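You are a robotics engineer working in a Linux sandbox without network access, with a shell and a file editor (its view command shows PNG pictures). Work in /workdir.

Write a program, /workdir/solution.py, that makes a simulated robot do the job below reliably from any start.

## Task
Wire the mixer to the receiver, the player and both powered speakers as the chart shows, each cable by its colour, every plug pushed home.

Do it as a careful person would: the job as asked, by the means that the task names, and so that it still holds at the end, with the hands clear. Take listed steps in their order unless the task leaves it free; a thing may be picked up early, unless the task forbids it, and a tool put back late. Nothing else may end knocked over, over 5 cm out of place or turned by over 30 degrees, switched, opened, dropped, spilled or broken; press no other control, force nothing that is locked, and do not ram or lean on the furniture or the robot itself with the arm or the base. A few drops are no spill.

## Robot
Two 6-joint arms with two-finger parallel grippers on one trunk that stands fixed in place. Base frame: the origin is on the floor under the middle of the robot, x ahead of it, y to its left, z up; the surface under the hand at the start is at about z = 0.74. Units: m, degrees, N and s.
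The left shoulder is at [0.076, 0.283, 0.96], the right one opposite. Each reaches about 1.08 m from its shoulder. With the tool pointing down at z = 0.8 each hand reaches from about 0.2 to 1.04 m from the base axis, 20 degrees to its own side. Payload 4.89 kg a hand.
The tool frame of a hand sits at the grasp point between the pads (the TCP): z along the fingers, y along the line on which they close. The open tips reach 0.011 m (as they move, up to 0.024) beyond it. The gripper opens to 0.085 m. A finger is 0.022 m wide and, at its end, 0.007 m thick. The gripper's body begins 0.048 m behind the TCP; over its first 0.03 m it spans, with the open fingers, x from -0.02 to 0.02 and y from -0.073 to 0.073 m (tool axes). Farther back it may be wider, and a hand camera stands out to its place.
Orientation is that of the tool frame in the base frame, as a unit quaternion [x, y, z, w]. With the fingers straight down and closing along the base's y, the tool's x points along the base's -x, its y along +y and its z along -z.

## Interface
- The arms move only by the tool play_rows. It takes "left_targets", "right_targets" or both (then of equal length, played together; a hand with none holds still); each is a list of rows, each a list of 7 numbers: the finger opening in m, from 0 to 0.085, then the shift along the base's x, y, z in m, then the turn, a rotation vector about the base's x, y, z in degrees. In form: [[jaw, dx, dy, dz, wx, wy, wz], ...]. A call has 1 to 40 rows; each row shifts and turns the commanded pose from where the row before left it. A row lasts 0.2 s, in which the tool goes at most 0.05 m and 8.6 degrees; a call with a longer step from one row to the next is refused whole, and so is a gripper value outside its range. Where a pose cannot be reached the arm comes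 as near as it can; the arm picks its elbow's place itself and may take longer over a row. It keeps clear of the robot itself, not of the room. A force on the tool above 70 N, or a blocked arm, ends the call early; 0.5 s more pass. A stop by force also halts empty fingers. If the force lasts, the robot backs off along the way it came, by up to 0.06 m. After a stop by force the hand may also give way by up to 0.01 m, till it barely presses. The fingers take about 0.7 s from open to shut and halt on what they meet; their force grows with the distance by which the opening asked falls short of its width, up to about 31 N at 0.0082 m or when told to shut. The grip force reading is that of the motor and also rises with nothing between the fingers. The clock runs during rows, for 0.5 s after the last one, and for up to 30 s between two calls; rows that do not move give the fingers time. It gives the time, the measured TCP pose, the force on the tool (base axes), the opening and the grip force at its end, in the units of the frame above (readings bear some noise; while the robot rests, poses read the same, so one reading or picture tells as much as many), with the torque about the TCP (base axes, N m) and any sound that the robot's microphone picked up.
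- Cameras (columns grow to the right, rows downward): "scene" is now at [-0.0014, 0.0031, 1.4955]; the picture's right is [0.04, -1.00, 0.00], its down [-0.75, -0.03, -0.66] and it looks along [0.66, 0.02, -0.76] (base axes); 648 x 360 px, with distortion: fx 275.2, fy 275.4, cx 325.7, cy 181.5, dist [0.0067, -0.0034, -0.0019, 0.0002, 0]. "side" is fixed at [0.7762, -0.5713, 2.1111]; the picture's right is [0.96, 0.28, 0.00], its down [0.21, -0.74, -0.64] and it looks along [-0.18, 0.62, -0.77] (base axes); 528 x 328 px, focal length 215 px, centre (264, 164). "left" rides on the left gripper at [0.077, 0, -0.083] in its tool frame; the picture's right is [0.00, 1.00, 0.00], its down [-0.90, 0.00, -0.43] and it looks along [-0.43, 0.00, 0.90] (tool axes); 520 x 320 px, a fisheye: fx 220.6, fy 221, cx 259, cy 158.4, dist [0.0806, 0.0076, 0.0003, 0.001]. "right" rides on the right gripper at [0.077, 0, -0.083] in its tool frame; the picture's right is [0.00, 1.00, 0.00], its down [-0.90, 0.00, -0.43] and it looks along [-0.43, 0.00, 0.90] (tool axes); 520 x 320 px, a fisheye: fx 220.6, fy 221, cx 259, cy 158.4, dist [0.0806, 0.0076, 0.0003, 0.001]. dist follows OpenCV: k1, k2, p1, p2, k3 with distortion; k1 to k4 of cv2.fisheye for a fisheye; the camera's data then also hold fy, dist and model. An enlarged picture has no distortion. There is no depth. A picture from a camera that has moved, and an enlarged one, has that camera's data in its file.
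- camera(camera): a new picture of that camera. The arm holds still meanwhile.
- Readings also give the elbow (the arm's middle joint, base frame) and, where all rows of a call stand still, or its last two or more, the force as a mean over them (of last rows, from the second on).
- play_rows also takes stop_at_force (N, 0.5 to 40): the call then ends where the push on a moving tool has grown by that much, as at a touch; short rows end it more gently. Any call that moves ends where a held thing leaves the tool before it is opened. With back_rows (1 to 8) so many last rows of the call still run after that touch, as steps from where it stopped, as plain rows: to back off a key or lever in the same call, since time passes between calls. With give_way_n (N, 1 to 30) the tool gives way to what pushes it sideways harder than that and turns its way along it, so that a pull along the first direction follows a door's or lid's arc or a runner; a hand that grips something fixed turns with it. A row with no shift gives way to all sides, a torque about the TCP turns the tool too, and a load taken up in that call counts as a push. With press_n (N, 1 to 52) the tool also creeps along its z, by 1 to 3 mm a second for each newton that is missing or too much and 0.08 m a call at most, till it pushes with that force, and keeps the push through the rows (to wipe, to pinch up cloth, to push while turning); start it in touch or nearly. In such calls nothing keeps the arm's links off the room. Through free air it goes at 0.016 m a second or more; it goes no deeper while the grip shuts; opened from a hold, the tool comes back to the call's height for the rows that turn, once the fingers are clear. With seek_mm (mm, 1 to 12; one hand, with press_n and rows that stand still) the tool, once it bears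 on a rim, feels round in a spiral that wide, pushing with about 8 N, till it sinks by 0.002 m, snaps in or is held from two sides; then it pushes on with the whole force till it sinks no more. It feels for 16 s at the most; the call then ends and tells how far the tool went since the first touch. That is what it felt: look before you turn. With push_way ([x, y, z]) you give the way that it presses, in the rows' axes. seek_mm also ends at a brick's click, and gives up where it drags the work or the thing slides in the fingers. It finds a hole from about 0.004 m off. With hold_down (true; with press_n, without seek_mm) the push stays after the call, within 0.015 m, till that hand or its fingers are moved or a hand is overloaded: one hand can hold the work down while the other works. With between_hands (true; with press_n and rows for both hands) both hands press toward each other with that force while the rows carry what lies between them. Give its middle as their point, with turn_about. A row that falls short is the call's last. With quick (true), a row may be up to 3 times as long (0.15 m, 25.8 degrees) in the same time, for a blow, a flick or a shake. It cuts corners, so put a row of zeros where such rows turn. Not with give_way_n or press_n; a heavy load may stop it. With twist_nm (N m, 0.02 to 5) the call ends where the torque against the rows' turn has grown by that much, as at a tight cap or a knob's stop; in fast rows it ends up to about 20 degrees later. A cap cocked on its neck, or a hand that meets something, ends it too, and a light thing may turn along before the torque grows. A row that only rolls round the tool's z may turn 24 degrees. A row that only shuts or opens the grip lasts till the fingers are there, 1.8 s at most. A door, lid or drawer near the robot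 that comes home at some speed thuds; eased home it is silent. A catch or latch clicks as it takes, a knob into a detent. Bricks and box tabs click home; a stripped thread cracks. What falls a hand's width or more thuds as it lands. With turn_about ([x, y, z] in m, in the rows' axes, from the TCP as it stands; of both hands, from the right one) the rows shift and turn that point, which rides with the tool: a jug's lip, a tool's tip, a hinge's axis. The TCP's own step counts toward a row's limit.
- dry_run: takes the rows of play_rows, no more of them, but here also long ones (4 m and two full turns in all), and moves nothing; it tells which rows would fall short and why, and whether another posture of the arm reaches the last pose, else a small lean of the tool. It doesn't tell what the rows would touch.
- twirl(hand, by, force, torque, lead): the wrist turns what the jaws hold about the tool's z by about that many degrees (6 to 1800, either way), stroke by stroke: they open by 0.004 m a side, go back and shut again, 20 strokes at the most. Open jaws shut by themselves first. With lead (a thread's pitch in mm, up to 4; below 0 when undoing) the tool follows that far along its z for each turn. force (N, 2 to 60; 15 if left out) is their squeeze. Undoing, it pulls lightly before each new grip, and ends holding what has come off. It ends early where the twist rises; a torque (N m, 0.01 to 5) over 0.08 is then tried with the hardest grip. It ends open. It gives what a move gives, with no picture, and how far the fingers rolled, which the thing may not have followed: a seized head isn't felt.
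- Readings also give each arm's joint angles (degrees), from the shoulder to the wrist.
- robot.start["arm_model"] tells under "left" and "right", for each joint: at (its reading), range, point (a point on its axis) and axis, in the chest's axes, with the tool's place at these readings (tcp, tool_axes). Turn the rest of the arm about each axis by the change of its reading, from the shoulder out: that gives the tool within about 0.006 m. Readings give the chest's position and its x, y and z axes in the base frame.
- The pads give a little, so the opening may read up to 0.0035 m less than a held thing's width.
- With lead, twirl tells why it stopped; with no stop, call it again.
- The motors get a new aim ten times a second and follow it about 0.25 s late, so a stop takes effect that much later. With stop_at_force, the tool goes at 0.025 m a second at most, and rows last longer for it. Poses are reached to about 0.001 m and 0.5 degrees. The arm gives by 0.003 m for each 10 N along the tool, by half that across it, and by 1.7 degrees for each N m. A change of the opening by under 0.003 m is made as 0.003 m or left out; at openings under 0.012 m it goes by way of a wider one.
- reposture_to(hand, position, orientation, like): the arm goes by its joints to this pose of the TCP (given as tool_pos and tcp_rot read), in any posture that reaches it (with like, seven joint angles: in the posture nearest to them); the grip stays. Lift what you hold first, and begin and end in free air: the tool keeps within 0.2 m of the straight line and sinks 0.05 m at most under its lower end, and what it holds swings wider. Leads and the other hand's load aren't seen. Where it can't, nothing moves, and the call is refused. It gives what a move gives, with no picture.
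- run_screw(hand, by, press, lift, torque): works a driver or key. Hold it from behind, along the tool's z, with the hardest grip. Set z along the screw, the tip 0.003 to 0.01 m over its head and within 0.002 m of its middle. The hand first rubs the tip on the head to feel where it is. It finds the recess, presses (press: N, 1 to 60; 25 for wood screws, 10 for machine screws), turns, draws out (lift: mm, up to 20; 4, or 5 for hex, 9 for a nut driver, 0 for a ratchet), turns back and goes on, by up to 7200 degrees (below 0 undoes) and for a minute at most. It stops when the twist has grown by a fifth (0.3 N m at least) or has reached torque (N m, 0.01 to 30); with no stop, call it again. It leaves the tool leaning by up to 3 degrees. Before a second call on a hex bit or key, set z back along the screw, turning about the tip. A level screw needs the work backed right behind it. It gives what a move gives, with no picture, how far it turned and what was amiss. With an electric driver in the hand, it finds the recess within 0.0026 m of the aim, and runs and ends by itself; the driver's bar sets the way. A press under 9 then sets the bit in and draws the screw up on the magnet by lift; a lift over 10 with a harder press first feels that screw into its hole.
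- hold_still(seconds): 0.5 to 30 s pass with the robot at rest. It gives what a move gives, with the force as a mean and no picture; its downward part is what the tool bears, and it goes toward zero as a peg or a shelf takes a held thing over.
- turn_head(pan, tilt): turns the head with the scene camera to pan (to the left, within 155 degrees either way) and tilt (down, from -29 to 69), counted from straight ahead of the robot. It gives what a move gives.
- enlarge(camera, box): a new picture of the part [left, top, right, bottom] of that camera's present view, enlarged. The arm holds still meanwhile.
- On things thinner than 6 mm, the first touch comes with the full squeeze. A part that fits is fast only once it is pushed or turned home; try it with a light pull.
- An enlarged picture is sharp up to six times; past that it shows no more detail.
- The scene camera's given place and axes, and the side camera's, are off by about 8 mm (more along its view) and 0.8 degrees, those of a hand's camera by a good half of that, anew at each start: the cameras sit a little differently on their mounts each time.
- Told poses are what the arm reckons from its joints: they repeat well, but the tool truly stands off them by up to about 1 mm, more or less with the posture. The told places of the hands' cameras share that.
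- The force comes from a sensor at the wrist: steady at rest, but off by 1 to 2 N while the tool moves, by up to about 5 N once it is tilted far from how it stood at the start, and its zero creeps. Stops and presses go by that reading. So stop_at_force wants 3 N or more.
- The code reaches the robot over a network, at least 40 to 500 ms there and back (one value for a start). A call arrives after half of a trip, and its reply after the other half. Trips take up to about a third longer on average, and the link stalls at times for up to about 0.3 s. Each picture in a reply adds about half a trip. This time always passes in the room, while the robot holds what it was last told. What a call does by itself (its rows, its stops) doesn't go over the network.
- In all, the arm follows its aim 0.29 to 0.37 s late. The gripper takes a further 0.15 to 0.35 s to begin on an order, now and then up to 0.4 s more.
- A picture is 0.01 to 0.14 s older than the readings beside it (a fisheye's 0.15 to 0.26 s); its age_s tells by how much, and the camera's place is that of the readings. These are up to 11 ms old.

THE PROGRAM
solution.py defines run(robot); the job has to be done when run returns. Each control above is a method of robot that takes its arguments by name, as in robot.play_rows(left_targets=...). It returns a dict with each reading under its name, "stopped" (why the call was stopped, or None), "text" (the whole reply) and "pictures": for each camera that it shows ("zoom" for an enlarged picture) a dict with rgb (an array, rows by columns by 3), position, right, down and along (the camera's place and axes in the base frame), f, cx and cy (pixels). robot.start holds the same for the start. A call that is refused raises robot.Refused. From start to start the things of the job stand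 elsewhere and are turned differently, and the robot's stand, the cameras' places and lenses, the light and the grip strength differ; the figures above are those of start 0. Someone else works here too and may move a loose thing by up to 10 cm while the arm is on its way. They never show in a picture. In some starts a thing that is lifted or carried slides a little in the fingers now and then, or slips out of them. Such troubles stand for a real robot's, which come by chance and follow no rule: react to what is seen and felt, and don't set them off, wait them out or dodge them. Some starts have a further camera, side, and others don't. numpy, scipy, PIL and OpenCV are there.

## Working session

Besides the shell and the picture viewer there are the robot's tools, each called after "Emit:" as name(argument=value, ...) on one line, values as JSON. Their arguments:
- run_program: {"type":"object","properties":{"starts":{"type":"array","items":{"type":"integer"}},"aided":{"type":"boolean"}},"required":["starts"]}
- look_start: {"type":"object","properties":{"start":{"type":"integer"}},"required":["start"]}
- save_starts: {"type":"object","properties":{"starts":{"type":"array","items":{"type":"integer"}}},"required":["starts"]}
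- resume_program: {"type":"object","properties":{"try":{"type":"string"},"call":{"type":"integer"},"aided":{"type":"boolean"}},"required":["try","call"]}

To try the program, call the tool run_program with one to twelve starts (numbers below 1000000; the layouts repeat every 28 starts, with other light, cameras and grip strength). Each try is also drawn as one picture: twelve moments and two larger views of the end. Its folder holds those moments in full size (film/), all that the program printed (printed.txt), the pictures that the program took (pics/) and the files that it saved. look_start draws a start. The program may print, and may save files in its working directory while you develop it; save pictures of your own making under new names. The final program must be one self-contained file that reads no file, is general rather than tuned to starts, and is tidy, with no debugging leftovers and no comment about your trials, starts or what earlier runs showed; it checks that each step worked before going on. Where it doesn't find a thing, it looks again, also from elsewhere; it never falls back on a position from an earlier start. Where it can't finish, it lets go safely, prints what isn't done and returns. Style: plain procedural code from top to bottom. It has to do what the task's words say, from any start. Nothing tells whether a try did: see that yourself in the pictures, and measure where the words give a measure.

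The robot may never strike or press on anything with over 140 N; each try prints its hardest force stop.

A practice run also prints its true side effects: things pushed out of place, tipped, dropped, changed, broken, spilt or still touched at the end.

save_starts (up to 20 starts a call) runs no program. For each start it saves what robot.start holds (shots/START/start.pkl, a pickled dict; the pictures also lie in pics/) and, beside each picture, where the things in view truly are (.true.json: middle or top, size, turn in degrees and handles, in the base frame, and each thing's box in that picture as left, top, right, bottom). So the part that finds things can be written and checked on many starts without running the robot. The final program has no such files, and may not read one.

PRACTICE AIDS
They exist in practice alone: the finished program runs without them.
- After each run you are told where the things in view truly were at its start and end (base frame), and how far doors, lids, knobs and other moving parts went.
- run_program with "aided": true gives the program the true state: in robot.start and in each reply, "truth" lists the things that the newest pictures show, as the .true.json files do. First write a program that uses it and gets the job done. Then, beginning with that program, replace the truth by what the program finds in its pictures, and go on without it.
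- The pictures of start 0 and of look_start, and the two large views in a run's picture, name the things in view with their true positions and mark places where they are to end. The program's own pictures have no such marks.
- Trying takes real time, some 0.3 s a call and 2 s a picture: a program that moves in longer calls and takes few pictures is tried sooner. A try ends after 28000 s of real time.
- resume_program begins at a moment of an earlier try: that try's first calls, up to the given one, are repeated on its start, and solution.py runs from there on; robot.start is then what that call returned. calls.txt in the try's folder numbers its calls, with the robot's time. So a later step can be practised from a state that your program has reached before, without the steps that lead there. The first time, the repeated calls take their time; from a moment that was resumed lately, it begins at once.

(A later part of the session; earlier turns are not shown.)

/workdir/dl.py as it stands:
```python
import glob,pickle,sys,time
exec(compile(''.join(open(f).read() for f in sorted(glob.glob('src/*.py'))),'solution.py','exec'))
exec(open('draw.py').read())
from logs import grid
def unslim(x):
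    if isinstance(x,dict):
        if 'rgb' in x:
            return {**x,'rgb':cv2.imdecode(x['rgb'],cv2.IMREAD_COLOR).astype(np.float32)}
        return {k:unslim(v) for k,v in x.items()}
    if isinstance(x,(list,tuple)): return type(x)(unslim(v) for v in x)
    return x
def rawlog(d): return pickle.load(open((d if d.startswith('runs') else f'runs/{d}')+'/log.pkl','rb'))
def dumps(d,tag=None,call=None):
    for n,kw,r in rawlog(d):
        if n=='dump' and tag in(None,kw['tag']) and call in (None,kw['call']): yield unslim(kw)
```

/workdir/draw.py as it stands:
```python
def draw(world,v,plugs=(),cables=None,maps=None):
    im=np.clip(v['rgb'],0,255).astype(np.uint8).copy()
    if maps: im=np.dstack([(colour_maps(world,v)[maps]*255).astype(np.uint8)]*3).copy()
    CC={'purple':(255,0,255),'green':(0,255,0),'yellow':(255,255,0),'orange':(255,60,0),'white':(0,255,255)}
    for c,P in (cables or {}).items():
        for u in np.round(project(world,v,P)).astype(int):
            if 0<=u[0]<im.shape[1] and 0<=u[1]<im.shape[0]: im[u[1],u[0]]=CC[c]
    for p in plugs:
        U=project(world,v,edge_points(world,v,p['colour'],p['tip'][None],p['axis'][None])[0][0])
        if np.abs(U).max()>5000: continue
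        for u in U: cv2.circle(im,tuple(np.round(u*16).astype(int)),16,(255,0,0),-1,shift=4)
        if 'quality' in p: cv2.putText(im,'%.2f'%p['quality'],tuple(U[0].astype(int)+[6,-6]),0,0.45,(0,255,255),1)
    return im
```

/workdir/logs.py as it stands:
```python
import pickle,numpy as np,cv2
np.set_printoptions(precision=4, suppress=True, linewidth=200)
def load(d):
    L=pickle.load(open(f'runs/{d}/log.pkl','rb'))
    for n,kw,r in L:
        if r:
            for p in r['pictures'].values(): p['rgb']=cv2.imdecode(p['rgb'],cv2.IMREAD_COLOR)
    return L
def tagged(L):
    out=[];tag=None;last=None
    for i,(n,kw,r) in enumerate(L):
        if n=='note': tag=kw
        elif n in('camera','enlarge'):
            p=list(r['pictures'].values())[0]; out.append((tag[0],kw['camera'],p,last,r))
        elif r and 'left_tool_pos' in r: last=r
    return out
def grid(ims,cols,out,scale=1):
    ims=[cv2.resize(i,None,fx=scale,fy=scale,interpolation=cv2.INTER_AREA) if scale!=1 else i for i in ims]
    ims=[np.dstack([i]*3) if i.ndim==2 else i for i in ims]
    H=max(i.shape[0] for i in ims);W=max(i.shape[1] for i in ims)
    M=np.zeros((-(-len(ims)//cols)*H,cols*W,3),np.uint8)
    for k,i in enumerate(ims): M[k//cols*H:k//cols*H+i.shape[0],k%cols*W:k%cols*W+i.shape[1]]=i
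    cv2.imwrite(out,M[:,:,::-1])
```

Emit:
run_program(starts=[0,1,2,3,4,5,6,7,8,9,12,14], aided=true)

```text
start 0: the program ran to its end; ended at 120 s after 55 calls; force stops 0; side effects: none; picture: runs/009_start0/film.png
truly, at the start (base frame, m): white cable middle [0.714, -0.254, 0.743]; white female plug middle [0.66, -0.1, 0.749], turned -175.0 degrees; white male plug middle [0.701, -0.092, 0.749], turned 19.0 degrees; orange cable middle [0.743, -0.336, 0.744]; orange female plug middle [0.7, -0.208, 0.749], turned -169.0 degrees; orange male plug middle [0.737, -0.191, 0.749], turned 148.0 degrees; yellow cable middle [0.653, 0.36, 0.743]; yellow female plug middle [0.617, 0.237, 0.749], turned 25.0 degrees; yellow male plug middle [0.658, 0.231, 0.749], turned 137.0 degrees; green cable middle [0.76, 0.305, 0.743]; green female plug middle [0.74, 0.198, 0.749], turned -9.0 degrees; green male plug middle [0.777, 0.177, 0.749], turned 9.0 degrees; purple cable middle [0.559, 0.379, 0.743]; purple jack plug middle [0.518, 0.248, 0.747], turned 9.0 degrees; purple jack plug middle [0.559, 0.241, 0.747], turned 156.0 degrees; demo mixer right output middle [0.577, -0.07, 0.78], slid to -0.0 (shut 0.0, open 0.0)
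truly, at the end (base frame, m): white cable middle [0.714, -0.254, 0.743]; white female plug middle [0.66, -0.1, 0.749], turned -175.0 degrees; white male plug middle [0.701, -0.092, 0.749], turned 19.0 degrees; orange cable middle [0.743, -0.336, 0.744]; orange female plug middle [0.7, -0.208, 0.749], turned -169.0 degrees; orange male plug middle [0.737, -0.191, 0.749], turned 148.0 degrees; yellow cable middle [0.653, 0.36, 0.743]; yellow female plug middle [0.617, 0.237, 0.749], turned 25.0 degrees; yellow male plug middle [0.658, 0.231, 0.749], turned 137.0 degrees; green cable middle [0.76, 0.305, 0.743]; green female plug middle [0.74, 0.198, 0.749], turned -9.0 degrees; green male plug middle [0.777, 0.177, 0.749], turned 9.0 degrees; purple cable middle [0.559, 0.379, 0.743]; purple jack plug middle [0.518, 0.248, 0.747], turned 9.0 degrees; purple jack plug middle [0.559, 0.241, 0.747], turned 156.0 degrees
truly, parts that move: demo mixer right output slides from 0 (shut) to 0 (open) mm: -0 at the start, -0 to -0 on the way, -0 at the end; demo mixer channel one socket slides from 0 (shut) to 0 (open) mm: -0 at the start, -0 to -0 on the way, -0 at the end; right demo speaker input slides from 0 (shut) to 0 (open) mm: 0 at the start, 0 to 0 on the way, 0 at the end; right demo speaker link output slides from 0 (shut) to 0 (open) mm: 0 at the start, 0 to 0 on the way, 0 at the end; demo mixer left output slides from 0 (shut) to 0 (open) mm: -0 at the start, -0 to -0 on the way, -0 at the end; demo mixer channel two socket slides from 0 (shut) to 0 (open) mm: -0 at the start, -0 to -0 on the way, -0 at the end; left demo speaker link output slides from 0 (shut) to 0 (open) mm: 0 at the start, 0 to 0 on the way, 0 at the end; left demo speaker input slides from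 0 (shut) to 0 (open) mm: 0 at the start, 0 to 0 on the way, 0 at the end
True [0.5822 0.0251 0.789 ]
[] 59.8
[0.5769 0.0307 0.7891] [[0.0, 0.0, 0.0], [-0.2, -0.2, -0.5], [0.6, -0.0, 0.2], [-0.4, -0.4, 0.3], [0.8, -0.2, -0.6]]
left 3 purple 1071 [0.66, 0.65]; left 3 green 1206 [0.67, 0.66, 0.42, 0.34]; left 3 yellow 1372 [0.65, 0.65]; left 3 orange 0 []; left 3 white 1596 [0.39, 0.39, 0.35]; 1.8
right 3 purple 0 []; right 3 green 0 []; right 3 yellow 0 []; right 3 orange 1951 [0.64, 0.63]; right 3 white 2797 [0.53, 0.52, 0.37]; 1.0
REAL {'play_rows': (32, 113), 'enlarge': (23, 58)} 180 cpu 8

start 1: the program ran to its end; ended at 109 s after 49 calls; force stops 0; side effects: none; picture: runs/009_start1/film.png
truly, at the start (base frame, m): white cable middle [0.522, -0.34, 0.743]; white female plug middle [0.531, -0.177, 0.749], turned 162.0 degrees; white male plug middle [0.572, -0.185, 0.749], turned 0.0 degrees; orange cable middle [0.643, -0.216, 0.743]; orange female plug middle [0.714, -0.091, 0.749], turned 139.0 degrees; orange male plug middle [0.747, -0.117, 0.749], turned -28.0 degrees; yellow cable middle [0.645, 0.355, 0.743]; yellow female plug middle [0.662, 0.228, 0.749], turned 51.0 degrees; yellow male plug middle [0.702, 0.24, 0.749], turned 154.0 degrees; green cable middle [0.807, 0.28, 0.743]; green female plug middle [0.772, 0.168, 0.749], turned -8.0 degrees; green male plug middle [0.81, 0.149, 0.749], turned -7.0 degrees; purple cable middle [0.49, 0.368, 0.743]; purple jack plug middle [0.513, 0.232, 0.747], turned 41.0 degrees; purple jack plug middle [0.552, 0.245, 0.747], turned -177.0 degrees; demo mixer right output middle [0.627, -0.07, 0.78], slid to -0.0 (shut 0.0, open 0.0)
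truly, at the end (base frame, m): white cable middle [0.522, -0.34, 0.743]; white female plug middle [0.531, -0.177, 0.749], turned 162.0 degrees; white male plug middle [0.572, -0.185, 0.749], turned 0.0 degrees; orange cable middle [0.643, -0.216, 0.743]; orange female plug middle [0.714, -0.091, 0.749], turned 139.0 degrees; orange male plug middle [0.747, -0.117, 0.749], turned -28.0 degrees; yellow cable middle [0.645, 0.355, 0.743]; yellow female plug middle [0.662, 0.228, 0.749], turned 51.0 degrees; yellow male plug middle [0.702, 0.24, 0.749], turned 154.0 degrees; green cable middle [0.807, 0.28, 0.743]; green female plug middle [0.772, 0.168, 0.749], turned -8.0 degrees; green male plug middle [0.81, 0.149, 0.749], turned -7.0 degrees; purple cable middle [0.49, 0.368, 0.743]; purple jack plug middle [0.513, 0.232, 0.747], turned 41.0 degrees; purple jack plug middle [0.552, 0.245, 0.747], turned -177.0 degrees
truly, parts that move: demo mixer right output slides from 0 (shut) to 0 (open) mm: -0 at the start, -0 to -0 on the way, -0 at the end; demo mixer channel one socket slides from 0 (shut) to 0 (open) mm: -0 at the start, -0 to -0 on the way, -0 at the end; right demo speaker input slides from 0 (shut) to 0 (open) mm: 0 at the start, 0 to 0 on the way, 0 at the end; right demo speaker link output slides from 0 (shut) to 0 (open) mm: 0 at the start, 0 to 0 on the way, 0 at the end; demo mixer left output slides from 0 (shut) to 0 (open) mm: -0 at the start, -0 to -0 on the way, -0 at the end; demo mixer channel two socket slides from 0 (shut) to 0 (open) mm: -0 at the start, -0 to -0 on the way, -0 at the end; receiver output a slides from 0 (shut) to 0 (open) mm: 0 at the start, 0 to 0 on the way, 0 at the end; left demo speaker link output slides from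 0 (shut) to 0 (open) mm: 0 at the start, 0 to 0 on the way, 0 at the end
True [0.6258 0.0304 0.789 ]
[] 54.0
[0.6267 0.0303 0.7893] [[0.0, 0.0, 0.0], [-0.1, 0.3, 0.0], [0.5, 0.5, 0.2], [-0.9, 0.1, 0.6], [-0.8, 0.4, -0.0]]
left 3 purple 969 [0.59, 0.58]; left 3 green 1269 [0.6, 0.55]; left 3 yellow 1180 [0.53, 0.52]; left 3 orange 0 []; left 3 white 1474 [0.44, 0.37, 0.35, 0.34, 0.29]; 1.1
right 3 purple 0 []; right 3 green 0 []; right 3 yellow 0 []; right 3 orange 1420 [0.56, 0.55]; right 3 white 1903 [0.45, 0.43, 0.41, 0.38, 0.31]; 0.9
REAL {'play_rows': (27, 109), 'enlarge': (22, 51)} 170 cpu 9

start 2: the program ran to its end; ended at 108 s after 52 calls; force stops 0; side effects: none; picture: runs/009_start2/film.png
truly, at the start (base frame, m): white cable middle [0.361, -0.406, 0.737]; white female plug middle [0.414, -0.251, 0.749], turned -30.0 degrees; white male plug middle [0.451, -0.272, 0.749], turned -26.0 degrees; orange cable middle [0.704, -0.404, 0.743]; orange female plug middle [0.67, -0.271, 0.749], turned -168.0 degrees; orange male plug middle [0.71, -0.258, 0.749], turned 155.0 degrees; yellow cable middle [0.506, 0.228, 0.751]; yellow female plug middle [0.548, 0.116, 0.749], turned -145.0 degrees; yellow male plug middle [0.571, 0.115, 0.749], turned -145.0 degrees; green cable middle [0.63, 0.17, 0.743]; green female plug middle [0.632, 0.041, 0.749], turned 54.0 degrees; green male plug middle [0.673, 0.049, 0.749], turned 157.0 degrees; purple cable middle [0.481, 0.253, 0.746]; purple jack plug middle [0.411, 0.141, 0.749], turned 171.0 degrees; purple jack plug middle [0.452, 0.121, 0.747], turned 171.0 degrees; left demo speaker input middle [0.736, 0.255, 0.845], slid to 0.0 (shut 0.0, open 0.0)
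truly, at the end (base frame, m): white cable middle [0.361, -0.406, 0.737]; white female plug middle [0.414, -0.251, 0.749], turned -30.0 degrees; white male plug middle [0.451, -0.272, 0.749], turned -26.0 degrees; orange cable middle [0.704, -0.404, 0.743]; orange female plug middle [0.67, -0.271, 0.749], turned -168.0 degrees; orange male plug middle [0.71, -0.258, 0.749], turned 155.0 degrees; yellow cable middle [0.506, 0.228, 0.751]; yellow female plug middle [0.548, 0.116, 0.749], turned -145.0 degrees; yellow male plug middle [0.571, 0.115, 0.749], turned -145.0 degrees; green cable middle [0.63, 0.17, 0.743]; green female plug middle [0.632, 0.041, 0.749], turned 54.0 degrees; green male plug middle [0.673, 0.049, 0.749], turned 157.0 degrees; purple cable middle [0.481, 0.253, 0.746]; purple jack plug middle [0.411, 0.141, 0.749], turned 171.0 degrees; purple jack plug middle [0.452, 0.121, 0.747], turned 171.0 degrees; right demo speaker link output middle [0.737, -0.455, 0.845], slid to 0.0 (shut 0.0, open 0.0)
truly, parts that move: left demo speaker input slides from 0 (shut) to 0 (open) mm: 0 at the start, 0 to 0 on the way, 0 at the end; right demo speaker input slides from 0 (shut) to 0 (open) mm: 0 at the start, 0 to 0 on the way, 0 at the end; demo mixer right output slides from 0 (shut) to 0 (open) mm: -0 at the start, -0 to -0 on the way, -0 at the end; right demo speaker link output slides from 0 (shut) to 0 (open) mm: 0 at the start, 0 to 0 on the way, 0 at the end; demo mixer left output slides from 0 (shut) to 0 (open) mm: -0 at the start, -0 to -0 on the way, -0 at the end; demo mixer channel two socket slides from 0 (shut) to 0 (open) mm: -0 at the start, -0 to -0 on the way, -0 at the end; left demo speaker link output slides from 0 (shut)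 to 0 (open) mm: 0 at the start, 0 to 0 on the way, 0 at the end; demo mixer channel one socket slides from 0 (shut) to 0 (open) mm: -0 at the start, -0 to -0 on the way, -0 at the end
True [ 0.5272 -0.0616  0.789 ]
[] 53.6
[ 0.5271 -0.0697  0.789 ] [[0.0, 0.0, 0.0], [-1.0, -0.5, 0.9], [-0.4, 0.0, 0.1], [-1.0, -0.0, 0.5], [-0.3, 0.1, 0.5]]
left 3 purple 1364 [0.66, 0.65, 0.39, 0.38]; left 3 green 1249 [0.65, 0.64]; left 3 yellow 2240 [0.56, 0.55, 0.4]; left 3 orange 0 []; left 3 white 1557 [0.37, 0.36, 0.31]; 1.2
right 3 purple 0 []; right 3 green 0 []; right 3 yellow 0 []; right 3 orange 1709 [0.63, 0.63]; right 3 white 2116 [0.52, 0.5, 0.43, 0.33]; 0.7
REAL {'play_rows': (29, 92), 'enlarge': (23, 54)} 154 cpu 8

start 3: the program ran to its end; ended at 107 s after 51 calls; force stops 0; side effects: none; picture: runs/009_start3/film.png
truly, at the start (base frame, m): white cable middle [0.549, -0.316, 0.743]; white female plug middle [0.502, -0.16, 0.749], turned -178.0 degrees; white male plug middle [0.542, -0.153, 0.749], turned 16.0 degrees; orange cable middle [0.69, -0.347, 0.743]; orange female plug middle [0.643, -0.212, 0.749], turned -173.0 degrees; orange male plug middle [0.684, -0.204, 0.749], turned 22.0 degrees; yellow cable middle [0.636, 0.341, 0.743]; yellow female plug middle [0.611, 0.215, 0.749], turned 30.0 degrees; yellow male plug middle [0.653, 0.214, 0.749], turned 143.0 degrees; green cable middle [0.753, 0.279, 0.743]; green female plug middle [0.709, 0.168, 0.749], turned -9.0 degrees; green male plug middle [0.746, 0.148, 0.749], turned 0.0 degrees; purple cable middle [0.531, 0.389, 0.743]; purple jack plug middle [0.487, 0.259, 0.747], turned 8.0 degrees; purple jack plug middle [0.528, 0.251, 0.747], turned 155.0 degrees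; left demo speaker input middle [0.786, 0.355, 0.845], slid to 0.0 (shut 0.0, open 0.0)
truly, at the end (base frame, m): white cable middle [0.549, -0.316, 0.743]; white female plug middle [0.502, -0.16, 0.749], turned -178.0 degrees; white male plug middle [0.542, -0.153, 0.749], turned 16.0 degrees; orange cable middle [0.69, -0.347, 0.743]; orange female plug middle [0.643, -0.212, 0.749], turned -173.0 degrees; orange male plug middle [0.684, -0.204, 0.749], turned 22.0 degrees; yellow cable middle [0.636, 0.341, 0.743]; yellow female plug middle [0.611, 0.215, 0.749], turned 30.0 degrees; yellow male plug middle [0.653, 0.214, 0.749], turned 143.0 degrees; green cable middle [0.753, 0.279, 0.743]; green female plug middle [0.709, 0.168, 0.749], turned -9.0 degrees; green male plug middle [0.746, 0.148, 0.749], turned 0.0 degrees; purple cable middle [0.531, 0.389, 0.743]; purple jack plug middle [0.487, 0.259, 0.747], turned 8.0 degrees; purple jack plug middle [0.528, 0.251, 0.747], turned 155.0 degrees
truly, parts that move: left demo speaker input slides from 0 (shut) to 0 (open) mm: 0 at the start, 0 to 0 on the way, 0 at the end; demo mixer channel one socket slides from 0 (shut) to 0 (open) mm: -0 at the start, -0 to -0 on the way, -0 at the end; right demo speaker input slides from 0 (shut) to 0 (open) mm: 0 at the start, 0 to 0 on the way, 0 at the end; right demo speaker link output slides from 0 (shut) to 0 (open) mm: 0 at the start, 0 to 0 on the way, 0 at the end; demo mixer left output slides from 0 (shut) to 0 (open) mm: -0 at the start, -0 to -0 on the way, -0 at the end; demo mixer channel two socket slides from 0 (shut) to 0 (open) mm: -0 at the start, -0 to -0 on the way, -0 at the end; receiver output a slides from 0 (shut) to 0 (open) mm: 0 at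 the start, 0 to 0 on the way, 0 at the end; left demo speaker link output slides from 0 (shut) to 0 (open) mm: 0 at the start, 0 to 0 on the way, 0 at the end
True [0.575  0.0305 0.789 ]
[] 56.0
[0.577  0.0301 0.7894] [[0.0, 0.0, 0.0], [-0.6, 0.2, 0.1], [0.1, -0.0, 0.2], [-0.6, -0.2, 0.5], [0.2, -0.0, -0.3]]
left 3 purple 1057 [0.65, 0.64]; left 3 green 1255 [0.66, 0.66]; left 3 yellow 1542 [0.66, 0.64]; left 3 orange 0 []; left 3 white 1187 [0.36, 0.27]; 1.1
right 3 purple 0 []; right 3 green 0 []; right 3 yellow 0 []; right 3 orange 1348 [0.65, 0.64]; right 3 white 2390 [0.53, 0.52, 0.34, 0.32]; 0.8
REAL {'play_rows': (28, 87), 'enlarge': (23, 56)} 151 cpu 8

start 4: the program ran to its end; ended at 113 s after 51 calls; force stops 0; side effects: none; picture: runs/009_start4/film.png
truly, at the start (base frame, m): white cable middle [0.674, -0.211, 0.745]; white female plug middle [0.637, -0.053, 0.749], turned -3.0 degrees; white male plug middle [0.683, -0.048, 0.75], turned -1.0 degrees; orange cable middle [0.715, -0.064, 0.743]; orange female plug middle [0.765, 0.07, 0.749], turned 145.0 degrees; orange male plug middle [0.801, 0.05, 0.749], turned -21.0 degrees; yellow cable middle [0.766, 0.448, 0.743]; yellow female plug middle [0.711, 0.331, 0.749], turned 17.0 degrees; yellow male plug middle [0.752, 0.32, 0.749], turned 129.0 degrees; green cable middle [0.832, 0.399, 0.743]; green female plug middle [0.815, 0.272, 0.749], turned 47.0 degrees; green male plug middle [0.857, 0.273, 0.749], turned 151.0 degrees; purple cable middle [0.545, 0.475, 0.743]; purple jack plug middle [0.596, 0.347, 0.747], turned 153.0 degrees; purple jack plug middle [0.632, 0.368, 0.747], turned -159.0 degrees; demo mixer channel one socket middle [0.677, 0.23, 0.78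], slid to -0.0 (shut 0.0, open 0.0)
truly, at the end (base frame, m): white cable middle [0.674, -0.211, 0.745]; white female plug middle [0.637, -0.053, 0.749], turned -3.0 degrees; white male plug middle [0.683, -0.048, 0.75], turned -1.0 degrees; orange cable middle [0.715, -0.064, 0.743]; orange female plug middle [0.765, 0.07, 0.749], turned 145.0 degrees; orange male plug middle [0.801, 0.05, 0.749], turned -21.0 degrees; yellow cable middle [0.766, 0.448, 0.743]; yellow female plug middle [0.711, 0.331, 0.749], turned 17.0 degrees; yellow male plug middle [0.752, 0.32, 0.749], turned 129.0 degrees; green cable middle [0.832, 0.399, 0.743]; green female plug middle [0.815, 0.272, 0.749], turned 47.0 degrees; green male plug middle [0.857, 0.273, 0.749], turned 151.0 degrees; purple cable middle [0.545, 0.475, 0.743]; purple jack plug middle [0.596, 0.347, 0.747], turned 153.0 degrees; purple jack plug middle [0.632, 0.368, 0.747], turned -159.0 degrees
truly, parts that move: demo mixer channel one socket slides from 0 (shut) to 0 (open) mm: -0 at the start, -0 to -0 on the way, -0 at the end; demo mixer right output slides from 0 (shut) to 0 (open) mm: -0 at the start, -0 to -0 on the way, -0 at the end; demo mixer channel two socket slides from 0 (shut) to 0 (open) mm: -0 at the start, -0 to -0 on the way, -0 at the end; right demo speaker input slides from 0 (shut) to 0 (open) mm: 0 at the start, 0 to 0 on the way, 0 at the end; right demo speaker link output slides from 0 (shut) to 0 (open) mm: 0 at the start, 0 to 0 on the way, 0 at the end; demo mixer left output slides from 0 (shut) to 0 (open) mm: -0 at the start, -0 to -0 on the way, -0 at the end; receiver output a slides from 0 (shut) to 0 (open) mm: 0 at the start, 0 to 0 on the way, 0 at the end; left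 demo speaker link output slides from 0 (shut) to 0 (open) mm: 0 at the start, 0 to 0 on the way, 0 at the end
True [0.6787 0.1304 0.789 ]
[] 56.5
[0.6765 0.1295 0.7892] [[0.0, 0.0, 0.0], [0.3, 0.3, -0.3], [0.5, -0.3, -0.5], [-0.1, -0.2, -0.5], [-0.2, -0.1, -0.2]]
left 3 purple 923 [0.63, 0.63]; left 3 green 1432 [0.6, 0.57, 0.3]; left 3 yellow 1303 [0.62, 0.61]; left 3 orange 0 []; left 3 white 1481 [0.45, 0.34]; 1.2
right 3 purple 0 []; right 3 green 0 []; right 3 yellow 0 []; right 3 orange 1322 [0.64, 0.63]; right 3 white 2730 [0.48, 0.48]; 0.9
REAL {'play_rows': (28, 95), 'enlarge': (23, 51)} 154 cpu 8

start 5: the program ran to its end; ended at 106 s after 51 calls; force stops 0; side effects: none; picture: runs/009_start5/film.png
truly, at the start (base frame, m): white cable middle [0.612, -0.315, 0.743]; white female plug middle [0.533, -0.172, 0.749], turned -166.0 degrees; white male plug middle [0.571, -0.157, 0.749], turned 28.0 degrees; orange cable middle [0.742, -0.284, 0.743]; orange female plug middle [0.691, -0.155, 0.749], turned -163.0 degrees; orange male plug middle [0.728, -0.139, 0.749], turned 113.0 degrees; yellow cable middle [0.622, 0.428, 0.743]; yellow female plug middle [0.596, 0.303, 0.749], turned 30.0 degrees; yellow male plug middle [0.638, 0.301, 0.749], turned 142.0 degrees; green cable middle [0.744, 0.323, 0.743]; green female plug middle [0.701, 0.203, 0.749], turned 5.0 degrees; green male plug middle [0.742, 0.194, 0.749], turned 132.0 degrees; purple cable middle [0.502, 0.443, 0.743]; purple jack plug middle [0.478, 0.307, 0.747], turned 17.0 degrees; purple jack plug middle [0.52, 0.306, 0.747], turned 164.0 degrees; demo mixer right output middle [0.577, -0.02, 0.78], slid to -0.0 (shut 0.0, open 0.0)
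truly, at the end (base frame, m): white cable middle [0.612, -0.315, 0.743]; white female plug middle [0.533, -0.172, 0.749], turned -166.0 degrees; white male plug middle [0.571, -0.157, 0.749], turned 28.0 degrees; orange cable middle [0.742, -0.284, 0.743]; orange female plug middle [0.691, -0.155, 0.749], turned -163.0 degrees; orange male plug middle [0.728, -0.139, 0.749], turned 113.0 degrees; yellow cable middle [0.622, 0.428, 0.743]; yellow female plug middle [0.596, 0.303, 0.749], turned 30.0 degrees; yellow male plug middle [0.638, 0.301, 0.749], turned 142.0 degrees; green cable middle [0.744, 0.323, 0.743]; green female plug middle [0.701, 0.203, 0.749], turned 5.0 degrees; green male plug middle [0.742, 0.194, 0.749], turned 132.0 degrees; purple cable middle [0.502, 0.443, 0.743]; purple jack plug middle [0.478, 0.307, 0.747], turned 17.0 degrees; purple jack plug middle [0.52, 0.306, 0.747], turned 164.0 degrees
truly, parts that move: demo mixer right output slides from 0 (shut) to 0 (open) mm: -0 at the start, -0 to -0 on the way, -0 at the end; demo mixer channel one socket slides from 0 (shut) to 0 (open) mm: -0 at the start, -0 to -0 on the way, -0 at the end; right demo speaker input slides from 0 (shut) to 0 (open) mm: 0 at the start, 0 to 0 on the way, 0 at the end; right demo speaker link output slides from 0 (shut) to 0 (open) mm: 0 at the start, 0 to 0 on the way, 0 at the end; demo mixer left output slides from 0 (shut) to 0 (open) mm: -0 at the start, -0 to -0 on the way, -0 at the end; demo mixer channel two socket slides from 0 (shut) to 0 (open) mm: -0 at the start, -0 to -0 on the way, -0 at the end; left demo speaker link output slides from 0 (shut) to 0 (open) mm: 0 at the start, 0 to 0 on the way, 0 at the end; left demo speaker input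 slides from 0 (shut) to 0 (open) mm: 0 at the start, 0 to 0 on the way, 0 at the end
True [0.5735 0.0807 0.789 ]
[] 55.1
[0.5771 0.08   0.7896] [[0.0, 0.0, 0.0], [0.2, 0.2, -0.1], [0.8, 0.3, -0.0], [-0.3, 0.3, -0.0], [-1.0, 0.3, 0.4]]
left 3 purple 1121 [0.66, 0.65]; left 3 green 1324 [0.66, 0.65]; left 3 yellow 1591 [0.62, 0.62, 0.31]; left 3 orange 0 []; left 3 white 1142 [0.39, 0.34, 0.32, 0.32]; 1.2
right 3 purple 0 []; right 3 green 0 []; right 3 yellow 0 []; right 3 orange 1515 [0.6, 0.6]; right 3 white 2141 [0.51, 0.47, 0.4]; 0.8
REAL {'play_rows': (28, 98), 'enlarge': (23, 55)} 160 cpu 8

start 6: the program ran to its end; ended at 117 s after 49 calls; force stops 0; side effects: none; picture: runs/009_start6/film.png
truly, at the start (base frame, m): white cable middle [0.795, -0.278, 0.743]; white female plug middle [0.822, -0.142, 0.749], turned -177.0 degrees; white male plug middle [0.861, -0.129, 0.749], turned 130.0 degrees; orange cable middle [0.896, -0.358, 0.743]; orange female plug middle [0.851, -0.226, 0.749], turned -167.0 degrees; orange male plug middle [0.89, -0.212, 0.749], turned 126.0 degrees; yellow cable middle [0.728, 0.308, 0.746]; yellow female plug middle [0.756, 0.184, 0.749], turned 17.0 degrees; yellow male plug middle [0.797, 0.198, 0.749], turned 24.0 degrees; green cable middle [0.854, 0.254, 0.743]; green female plug middle [0.873, 0.127, 0.749], turned 61.0 degrees; green male plug middle [0.913, 0.14, 0.749], turned 166.0 degrees; purple cable middle [0.696, 0.324, 0.744]; purple jack plug middle [0.67, 0.189, 0.747], turned 177.0 degrees; purple jack plug middle [0.703, 0.187, 0.747], turned 176.0 degrees; demo mixer right output middle [0.727, -0.12, 0.78], slid to -0.0 (shut 0.0, open 0.0)
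truly, at the end (base frame, m): white cable middle [0.795, -0.278, 0.743]; white female plug middle [0.822, -0.142, 0.749], turned -177.0 degrees; white male plug middle [0.861, -0.129, 0.749], turned 130.0 degrees; orange cable middle [0.896, -0.358, 0.743]; orange female plug middle [0.851, -0.226, 0.749], turned -167.0 degrees; orange male plug middle [0.89, -0.212, 0.749], turned 126.0 degrees; yellow cable middle [0.728, 0.308, 0.746]; yellow female plug middle [0.756, 0.184, 0.749], turned 17.0 degrees; yellow male plug middle [0.797, 0.198, 0.749], turned 24.0 degrees; green cable middle [0.854, 0.254, 0.743]; green female plug middle [0.873, 0.127, 0.749], turned 61.0 degrees; green male plug middle [0.913, 0.14, 0.749], turned 166.0 degrees; purple cable middle [0.696, 0.324, 0.744]; purple jack plug middle [0.67, 0.189, 0.747], turned 177.0 degrees; purple jack plug middle [0.703, 0.187, 0.747], turned 176.0 degrees
truly, parts that move: demo mixer right output slides from 0 (shut) to 0 (open) mm: -0 at the start, -0 to -0 on the way, -0 at the end; right demo speaker input slides from 0 (shut) to 0 (open) mm: 0 at the start, 0 to 0 on the way, 0 at the end; right demo speaker link output slides from 0 (shut) to 0 (open) mm: 0 at the start, 0 to 0 on the way, 0 at the end; demo mixer left output slides from 0 (shut) to 0 (open) mm: -0 at the start, -0 to -0 on the way, -0 at the end; demo mixer channel two socket slides from 0 (shut) to 0 (open) mm: -0 at the start, -0 to -0 on the way, -0 at the end; left demo speaker link output slides from 0 (shut) to 0 (open) mm: 0 at the start, 0 to 0 on the way, 0 at the end; left demo speaker input slides from 0 (shut) to 0 (open) mm: 0 at the start, 0 to 0 on the way, 0 at the end; demo mixer channel one socket slides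 from 0 (shut) to 0 (open) mm: -0 at the start, -0 to -0 on the way, -0 at the end
True [ 0.7265 -0.0213  0.789 ]
[] 63.3
[ 0.7271 -0.0199  0.7893] [[0.0, 0.0, 0.0], [-0.0, 0.2, -0.6], [0.4, -0.3, -0.5], [-0.1, -0.0, -0.4], [-0.3, 0.5, -0.1]]
left 3 purple 1375 [0.62, 0.6]; left 3 green 1098 [0.59, 0.58]; left 3 yellow 1751 [0.58, 0.57]; left 3 orange 0 []; left 3 white 1106 [0.36, 0.33, 0.31, 0.3]; 1.2
right 3 purple 0 []; right 3 green 0 []; right 3 yellow 0 []; right 3 orange 1522 [0.61, 0.56, 0.26]; right 3 white 2077 [0.5, 0.47, 0.42]; 0.9
REAL {'play_rows': (27, 106), 'enlarge': (22, 60)} 175 cpu 9

start 7: the program ran to its end; ended at 111 s after 51 calls; force stops 0; side effects: none; picture: runs/009_start7/film.png
truly, at the start (base frame, m): white cable middle [0.591, -0.301, 0.743]; white female plug middle [0.567, -0.14, 0.749], turned 174.0 degrees; white male plug middle [0.608, -0.139, 0.749], turned 8.0 degrees; orange cable middle [0.787, -0.256, 0.743]; orange female plug middle [0.792, -0.113, 0.749], turned 166.0 degrees; orange male plug middle [0.832, -0.12, 0.749], turned 1.0 degrees; yellow cable middle [0.681, 0.418, 0.743]; yellow female plug middle [0.653, 0.293, 0.749], turned 29.0 degrees; yellow male plug middle [0.695, 0.291, 0.749], turned 142.0 degrees; green cable middle [0.796, 0.35, 0.743]; green female plug middle [0.792, 0.226, 0.749], turned 15.0 degrees; green male plug middle [0.835, 0.225, 0.749], turned 23.0 degrees; purple cable middle [0.513, 0.425, 0.743]; purple jack plug middle [0.522, 0.288, 0.747], turned 31.0 degrees; purple jack plug middle [0.563, 0.297, 0.747], turned 178.0 degrees; left demo speaker input middle [0.836, 0.405, 0.845], slid to 0.0 (shut 0.0, open 0.0)
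truly, at the end (base frame, m): white cable middle [0.591, -0.301, 0.743]; white female plug middle [0.567, -0.14, 0.749], turned 174.0 degrees; white male plug middle [0.608, -0.139, 0.749], turned 8.0 degrees; orange cable middle [0.787, -0.256, 0.743]; orange female plug middle [0.792, -0.113, 0.749], turned 166.0 degrees; orange male plug middle [0.832, -0.12, 0.749], turned 1.0 degrees; yellow cable middle [0.681, 0.418, 0.743]; yellow female plug middle [0.653, 0.293, 0.749], turned 29.0 degrees; yellow male plug middle [0.695, 0.291, 0.749], turned 142.0 degrees; green cable middle [0.796, 0.35, 0.743]; green female plug middle [0.792, 0.226, 0.749], turned 15.0 degrees; green male plug middle [0.835, 0.225, 0.749], turned 23.0 degrees; purple cable middle [0.513, 0.425, 0.743]; purple jack plug middle [0.522, 0.288, 0.747], turned 31.0 degrees; purple jack plug middle [0.563, 0.297, 0.747], turned 178.0 degrees
truly, parts that move: left demo speaker input slides from 0 (shut) to 0 (open) mm: 0 at the start, 0 to 0 on the way, 0 at the end; demo mixer right output slides from 0 (shut) to 0 (open) mm: -0 at the start, -0 to -0 on the way, -0 at the end; demo mixer channel one socket slides from 0 (shut) to 0 (open) mm: -0 at the start, -0 to -0 on the way, -0 at the end; right demo speaker input slides from 0 (shut) to 0 (open) mm: 0 at the start, 0 to 0 on the way, 0 at the end; right demo speaker link output slides from 0 (shut) to 0 (open) mm: 0 at the start, 0 to 0 on the way, 0 at the end; demo mixer left output slides from 0 (shut) to 0 (open) mm: -0 at the start, -0 to -0 on the way, -0 at the end; receiver output a slides from 0 (shut) to 0 (open) mm: 0 at the start, 0 to 0 on the way, 0 at the end; left demo speaker link output slides from 0 (shut) to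 0 (open) mm: 0 at the start, 0 to 0 on the way, 0 at the end
True [0.6292 0.0794 0.789 ]
[] 53.1
[0.6268 0.0807 0.7891] [[0.0, 0.0, 0.0], [-0.4, -0.6, -0.2], [0.7, 0.0, -0.2], [-0.1, -0.0, -0.1], [-0.4, -0.6, 0.6]]
left 3 purple 959 [0.65, 0.64]; left 3 green 1265 [0.65, 0.63, 0.28]; left 3 yellow 1487 [0.61, 0.6, 0.26]; left 3 orange 0 []; left 3 white 1503 [0.43, 0.37, 0.31]; 2.1
right 3 purple 0 []; right 3 green 0 []; right 3 yellow 0 []; right 3 orange 1990 [0.59, 0.57, 0.26]; right 3 white 2013 [0.46, 0.45, 0.26]; 0.9
REAL {'play_rows': (28, 114), 'enlarge': (23, 53)} 177 cpu 9

start 8: the program ran to its end; ended at 112 s after 51 calls; force stops 0; side effects: none; picture: runs/009_start8/film.png
truly, at the start (base frame, m): white cable middle [0.511, -0.424, 0.743]; white female plug middle [0.439, -0.277, 0.749], turned -168.0 degrees; white male plug middle [0.478, -0.264, 0.749], turned 26.0 degrees; orange cable middle [0.641, -0.481, 0.743]; orange female plug middle [0.591, -0.347, 0.749], turned -171.0 degrees; orange male plug middle [0.632, -0.338, 0.749], turned 24.0 degrees; yellow cable middle [0.608, 0.281, 0.758]; yellow female plug middle [0.578, 0.155, 0.751], turned 176.0 degrees; yellow male plug middle [0.607, 0.156, 0.75], turned 179.0 degrees; green cable middle [0.617, 0.163, 0.745]; green female plug middle [0.622, 0.04, 0.749], turned -163.0 degrees; green male plug middle [0.67, 0.041, 0.749], turned 18.0 degrees; purple cable middle [0.598, 0.264, 0.748]; purple jack plug middle [0.481, 0.179, 0.747], turned 130.0 degrees; purple jack plug middle [0.52, 0.163, 0.747], turned 144.0 degrees; right demo speaker input middle [0.736, -0.395, 0.845], slid to 0.0 (shut 0.0, open 0.0)
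truly, at the end (base frame, m): white cable middle [0.511, -0.424, 0.743]; white female plug middle [0.439, -0.277, 0.749], turned -168.0 degrees; white male plug middle [0.478, -0.264, 0.749], turned 26.0 degrees; orange cable middle [0.641, -0.481, 0.743]; orange female plug middle [0.591, -0.347, 0.749], turned -171.0 degrees; orange male plug middle [0.632, -0.338, 0.749], turned 24.0 degrees; yellow cable middle [0.608, 0.281, 0.758]; yellow female plug middle [0.578, 0.155, 0.751], turned 176.0 degrees; yellow male plug middle [0.607, 0.156, 0.75], turned 179.0 degrees; green cable middle [0.617, 0.163, 0.745]; green female plug middle [0.622, 0.04, 0.749], turned -163.0 degrees; green male plug middle [0.67, 0.041, 0.749], turned 18.0 degrees; purple cable middle [0.598, 0.264, 0.748]; purple jack plug middle [0.481, 0.179, 0.747], turned 130.0 degrees; purple jack plug middle [0.52, 0.163, 0.747], turned 144.0 degrees; right demo speaker link output middle [0.736, -0.455, 0.845], slid to 0.0 (shut 0.0, open 0.0)
truly, parts that move: right demo speaker input slides from 0 (shut) to 0 (open) mm: 0 at the start, 0 to 0 on the way, 0 at the end; demo mixer right output slides from 0 (shut) to 0 (open) mm: -0 at the start, -0 to -0 on the way, -0 at the end; right demo speaker link output slides from 0 (shut) to 0 (open) mm: 0 at the start, 0 to 0 on the way, 0 at the end; demo mixer left output slides from 0 (shut) to 0 (open) mm: -0 at the start, -0 to -0 on the way, -0 at the end; demo mixer channel two socket slides from 0 (shut) to 0 (open) mm: -0 at the start, -0 to -0 on the way, -0 at the end; left demo speaker link output slides from 0 (shut) to 0 (open) mm: 0 at the start, 0 to 0 on the way, 0 at the end; left demo speaker input slides from 0 (shut) to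 0 (open) mm: 0 at the start, 0 to 0 on the way, 0 at the end; demo mixer channel one socket slides from 0 (shut) to 0 (open) mm: -0 at the start, -0 to -0 on the way, -0 at the end
True [ 0.5283 -0.0604  0.789 ]
[] 60.3
[ 0.5271 -0.0701  0.7892] [[0.0, 0.0, 0.0], [-0.8, 0.3, 0.5], [1.3, 0.0, -0.0], [0.6, -0.0, -0.2], [-0.3, -0.6, -0.1]]
left 3 purple 1305 [0.63, 0.62]; left 3 green 1389 [0.6, 0.6]; left 3 yellow 2684 [0.61, 0.6]; left 3 orange 0 []; left 3 white 873 [0.35, 0.29, 0.27, 0.26]; 1.2
right 3 purple 0 []; right 3 green 0 []; right 3 yellow 0 []; right 3 orange 1345 [0.61, 0.6]; right 3 white 2635 [0.49, 0.49, 0.39, 0.38, 0.28]; 0.9
REAL {'play_rows': (28, 98), 'enlarge': (23, 58)} 164 cpu 8

start 9: the program ran to its end; ended at 100 s after 51 calls; force stops 0; side effects: none; picture: runs/009_start9/film.png
truly, at the start (base frame, m): white cable middle [0.594, -0.421, 0.743]; white female plug middle [0.533, -0.269, 0.749], turned -172.0 degrees; white male plug middle [0.573, -0.259, 0.749], turned 22.0 degrees; orange cable middle [0.738, -0.333, 0.743]; orange female plug middle [0.687, -0.201, 0.749], turned -166.0 degrees; orange male plug middle [0.725, -0.189, 0.749], turned 32.0 degrees; yellow cable middle [0.587, 0.336, 0.743]; yellow female plug middle [0.623, 0.21, 0.749], turned 32.0 degrees; yellow male plug middle [0.67, 0.238, 0.749], turned 94.0 degrees; green cable middle [0.674, 0.247, 0.745]; green female plug middle [0.691, 0.121, 0.749], turned 20.0 degrees; green male plug middle [0.731, 0.13, 0.749], turned 18.0 degrees; purple cable middle [0.483, 0.314, 0.743]; purple jack plug middle [0.454, 0.18, 0.747], turned 15.0 degrees; purple jack plug middle [0.496, 0.177, 0.747], turned 162.0 degrees; left demo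 speaker input middle [0.786, 0.305, 0.845], slid to 0.0 (shut 0.0, open 0.0)
truly, at the end (base frame, m): white cable middle [0.594, -0.421, 0.743]; white female plug middle [0.533, -0.269, 0.749], turned -172.0 degrees; white male plug middle [0.573, -0.259, 0.749], turned 22.0 degrees; orange cable middle [0.738, -0.333, 0.743]; orange female plug middle [0.687, -0.201, 0.749], turned -166.0 degrees; orange male plug middle [0.725, -0.189, 0.749], turned 32.0 degrees; yellow cable middle [0.587, 0.336, 0.743]; yellow female plug middle [0.623, 0.21, 0.749], turned 32.0 degrees; yellow male plug middle [0.67, 0.238, 0.749], turned 94.0 degrees; green cable middle [0.674, 0.247, 0.745]; green female plug middle [0.691, 0.121, 0.749], turned 20.0 degrees; green male plug middle [0.731, 0.13, 0.749], turned 18.0 degrees; purple cable middle [0.483, 0.314, 0.743]; purple jack plug middle [0.454, 0.18, 0.747], turned 15.0 degrees; purple jack plug middle [0.496, 0.177, 0.747], turned 162.0 degrees
truly, parts that move: left demo speaker input slides from 0 (shut) to 0 (open) mm: 0 at the start, 0 to 0 on the way, 0 at the end; demo mixer right output slides from 0 (shut) to 0 (open) mm: -0 at the start, -0 to -0 on the way, -0 at the end; right demo speaker input slides from 0 (shut) to 0 (open) mm: 0 at the start, 0 to 0 on the way, 0 at the end; right demo speaker link output slides from 0 (shut) to 0 (open) mm: 0 at the start, 0 to 0 on the way, 0 at the end; demo mixer left output slides from 0 (shut) to 0 (open) mm: -0 at the start, -0 to -0 on the way, -0 at the end; demo mixer channel two socket slides from 0 (shut) to 0 (open) mm: -0 at the start, -0 to -0 on the way, -0 at the end; receiver output a slides from 0 (shut) to 0 (open) mm: 0 at the start, 0 to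 0 on the way, 0 at the end; left demo speaker link output slides from 0 (shut) to 0 (open) mm: 0 at the start, 0 to 0 on the way, 0 at the end
True [ 0.581 -0.022  0.789]
[] 53.0
[ 0.577  -0.0203  0.7894] [[0.0, 0.0, 0.0], [0.0, 0.3, 0.1], [1.2, -0.1, -0.1], [0.2, 0.1, -0.2], [-0.6, -0.2, 0.0]]
left 3 purple 1217 [0.64, 0.64]; left 3 green 1501 [0.65, 0.64, 0.28]; left 3 yellow 1486 [0.63, 0.62]; left 3 orange 0 []; left 3 white 1355 [0.35, 0.33]; 1.1
right 3 purple 0 []; right 3 green 0 []; right 3 yellow 0 []; right 3 orange 1261 [0.6, 0.57]; right 3 white 2219 [0.56, 0.5, 0.38, 0.34]; 0.8
REAL {'play_rows': (28, 89), 'enlarge': (23, 46)} 144 cpu 8

start 12: the program ran to its end; ended at 136 s after 50 calls; force stops 0; side effects: none; picture: runs/009_start12/film.png
truly, at the start (base frame, m): white cable middle [0.731, -0.412, 0.745]; white female plug middle [0.731, -0.246, 0.749], turned -6.0 degrees; white male plug middle [0.773, -0.258, 0.749], turned -10.0 degrees; orange cable middle [0.815, -0.399, 0.745]; orange female plug middle [0.885, -0.275, 0.749], turned 143.0 degrees; orange male plug middle [0.92, -0.299, 0.749], turned 141.0 degrees; yellow cable middle [0.775, 0.273, 0.745]; yellow female plug middle [0.759, 0.146, 0.75], turned 168.0 degrees; yellow male plug middle [0.802, 0.147, 0.75], turned -140.0 degrees; green cable middle [0.815, 0.138, 0.743]; green female plug middle [0.815, 0.01, 0.749], turned 54.0 degrees; green male plug middle [0.857, 0.017, 0.749], turned 153.0 degrees; purple cable middle [0.673, 0.303, 0.743]; purple jack plug middle [0.627, 0.174, 0.747], turned 7.0 degrees; purple jack plug middle [0.668, 0.166, 0.747], turned 154.0 degrees; demo mixer right output middle [0.727, -0.17, 0.78], slid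 to -0.0 (shut 0.0, open 0.0)
truly, at the end (base frame, m): white cable middle [0.731, -0.412, 0.745]; white female plug middle [0.731, -0.246, 0.749], turned -6.0 degrees; white male plug middle [0.773, -0.258, 0.749], turned -10.0 degrees; orange cable middle [0.815, -0.399, 0.745]; orange female plug middle [0.885, -0.275, 0.749], turned 143.0 degrees; orange male plug middle [0.92, -0.299, 0.749], turned 141.0 degrees; yellow cable middle [0.775, 0.273, 0.745]; yellow female plug middle [0.759, 0.146, 0.75], turned 168.0 degrees; yellow male plug middle [0.802, 0.147, 0.75], turned -140.0 degrees; green cable middle [0.815, 0.138, 0.743]; green female plug middle [0.815, 0.01, 0.749], turned 54.0 degrees; green male plug middle [0.857, 0.017, 0.749], turned 153.0 degrees; purple cable middle [0.673, 0.303, 0.743]; purple jack plug middle [0.627, 0.174, 0.747], turned 7.0 degrees; purple jack plug middle [0.668, 0.166, 0.747], turned 154.0 degrees
truly, parts that move: demo mixer right output slides from 0 (shut) to 0 (open) mm: -0 at the start, -0 to -0 on the way, -0 at the end; right demo speaker input slides from 0 (shut) to 0 (open) mm: 0 at the start, 0 to 0 on the way, 0 at the end; right demo speaker link output slides from 0 (shut) to 0 (open) mm: 0 at the start, 0 to 0 on the way, 0 at the end; demo mixer left output slides from 0 (shut) to 0 (open) mm: -0 at the start, -0 to -0 on the way, -0 at the end; demo mixer channel two socket slides from 0 (shut) to 0 (open) mm: -0 at the start, -0 to -0 on the way, -0 at the end; left demo speaker link output slides from 0 (shut) to 0 (open) mm: 0 at the start, 0 to 0 on the way, 0 at the end; left demo speaker input slides from 0 (shut) to 0 (open) mm: 0 at the start, 0 to 0 on the way, 0 at the end; demo mixer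 channel one socket slides from 0 (shut) to 0 (open) mm: -0 at the start, -0 to -0 on the way, -0 at the end
True [ 0.7295 -0.0798  0.789 ]
[] 73.1
[ 0.7268 -0.0702  0.7893] [[0.0, 0.0, 0.0], [-0.3, -0.1, 0.0], [1.2, -0.2, -0.6], [0.4, -0.1, -0.6], [0.8, -0.3, -0.9]]
left 3 purple 1004 [0.64, 0.64]; left 3 green 1377 [0.63, 0.62]; left 3 yellow 1922 [0.61, 0.61]; left 3 orange 0 []; left 3 white 1049 [0.34]; 1.2
right 3 purple 0 []; right 3 green 0 []; right 3 yellow 0 []; right 3 orange 1608 [0.62, 0.62]; right 3 white 2512 [0.54, 0.53, 0.38, 0.35]; 0.9
REAL {'play_rows': (28, 124), 'enlarge': (22, 62)} 195 cpu 8

start 14: the program ran to its end; ended at 111 s after 53 calls; force stops 0; side effects: none; picture: runs/009_start14/film.png
truly, at the start (base frame, m): white cable middle [0.752, -0.247, 0.743]; white female plug middle [0.683, -0.099, 0.749], turned -169.0 degrees; white male plug middle [0.722, -0.087, 0.749], turned 25.0 degrees; orange cable middle [0.891, -0.231, 0.743]; orange female plug middle [0.834, -0.108, 0.749], turned -155.0 degrees; orange male plug middle [0.869, -0.087, 0.749], turned -180.0 degrees; yellow cable middle [0.854, 0.355, 0.743]; yellow female plug middle [0.823, 0.23, 0.749], turned 28.0 degrees; yellow male plug middle [0.864, 0.227, 0.749], turned 140.0 degrees; green cable middle [0.786, 0.428, 0.743]; green female plug middle [0.768, 0.3, 0.749], turned 46.0 degrees; green male plug middle [0.81, 0.301, 0.749], turned 150.0 degrees; purple cable middle [0.558, 0.47, 0.742]; purple jack plug middle [0.623, 0.349, 0.747], turned -143.0 degrees; purple jack plug middle [0.656, 0.374, 0.747], turned -143.0 degrees; demo mixer right output middle [0.727, 0.03, 0.78], slid to -0.0 (shut 0.0, open 0.0)
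truly, at the end (base frame, m): white cable middle [0.752, -0.247, 0.743]; white female plug middle [0.683, -0.099, 0.749], turned -169.0 degrees; white male plug middle [0.722, -0.087, 0.749], turned 25.0 degrees; orange cable middle [0.891, -0.231, 0.743]; orange female plug middle [0.834, -0.108, 0.749], turned -155.0 degrees; orange male plug middle [0.869, -0.087, 0.749], turned -180.0 degrees; yellow cable middle [0.854, 0.355, 0.743]; yellow female plug middle [0.823, 0.23, 0.749], turned 28.0 degrees; yellow male plug middle [0.864, 0.227, 0.749], turned 140.0 degrees; green cable middle [0.786, 0.428, 0.743]; green female plug middle [0.768, 0.3, 0.749], turned 46.0 degrees; green male plug middle [0.81, 0.301, 0.749], turned 150.0 degrees; purple cable middle [0.558, 0.47, 0.742]; purple jack plug middle [0.623, 0.349, 0.747], turned -143.0 degrees; purple jack plug middle [0.656, 0.374, 0.747], turned -143.0 degrees
truly, parts that move: demo mixer right output slides from 0 (shut) to 0 (open) mm: -0 at the start, -0 to -0 on the way, -0 at the end; demo mixer channel two socket slides from 0 (shut) to 0 (open) mm: -0 at the start, -0 to -0 on the way, -0 at the end; right demo speaker input slides from 0 (shut) to 0 (open) mm: 0 at the start, 0 to 0 on the way, 0 at the end; right demo speaker link output slides from 0 (shut) to 0 (open) mm: 0 at the start, 0 to 0 on the way, 0 at the end; demo mixer channel one socket slides from 0 (shut) to 0 (open) mm: -0 at the start, -0 to -0 on the way, -0 at the end; left demo speaker link output slides from 0 (shut) to 0 (open) mm: 0 at the start, 0 to 0 on the way, 0 at the end; demo mixer left output slides from 0 (shut) to 0 (open) mm: -0 at the start, -0 to -0 on the way, -0 at the end; left demo speaker input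 slides from 0 (shut) to 0 (open) mm: 0 at the start, 0 to 0 on the way, 0 at the end
True [0.7293 0.1354 0.789 ]
[] 54.7
[0.7267 0.1301 0.7894] [[0.0, 0.0, 0.0], [-0.2, 0.0, -0.2], [1.1, -0.0, -1.3], [0.2, 0.4, -1.1], [-0.2, 0.2, -0.4]]
left 3 purple 819 [0.64, 0.64]; left 3 green 1630 [0.61, 0.61, 0.3]; left 3 yellow 1454 [0.59, 0.58, 0.28]; left 3 orange 0 []; left 3 white 1636 [0.47, 0.41, 0.35, 0.33, 0.31]; 1.1
right 3 purple 0 []; right 3 green 0 []; right 3 yellow 0 []; right 3 orange 1543 [0.62, 0.61]; right 3 white 2433 [0.6, 0.6, 0.37, 0.36]; 0.9
REAL {'play_rows': (29, 103), 'enlarge': (24, 60)} 172 cpu 9
```

```bash
cd /workdir && cat > t6.py <<'E'
exec(open('dl.py').read())
ims=[]
for s,k in ((1,1),(14,0),(7,1)):
    d=list(dumps(f'009_start{s}','survey'))[k]; w=d['world']
    P=[p for p in d['plugs'] if p['colour']=='white']
    ims+=[draw(w,d['views'][0],P),draw(w,d['views'][1],P),draw(w,d['views'][1],maps='white'),draw(w,d['views'][2],(),d['cables'])]
grid(ims,4,'v/m1.png',0.9)
E
python3 t6.py
```

```text
(no output)
```

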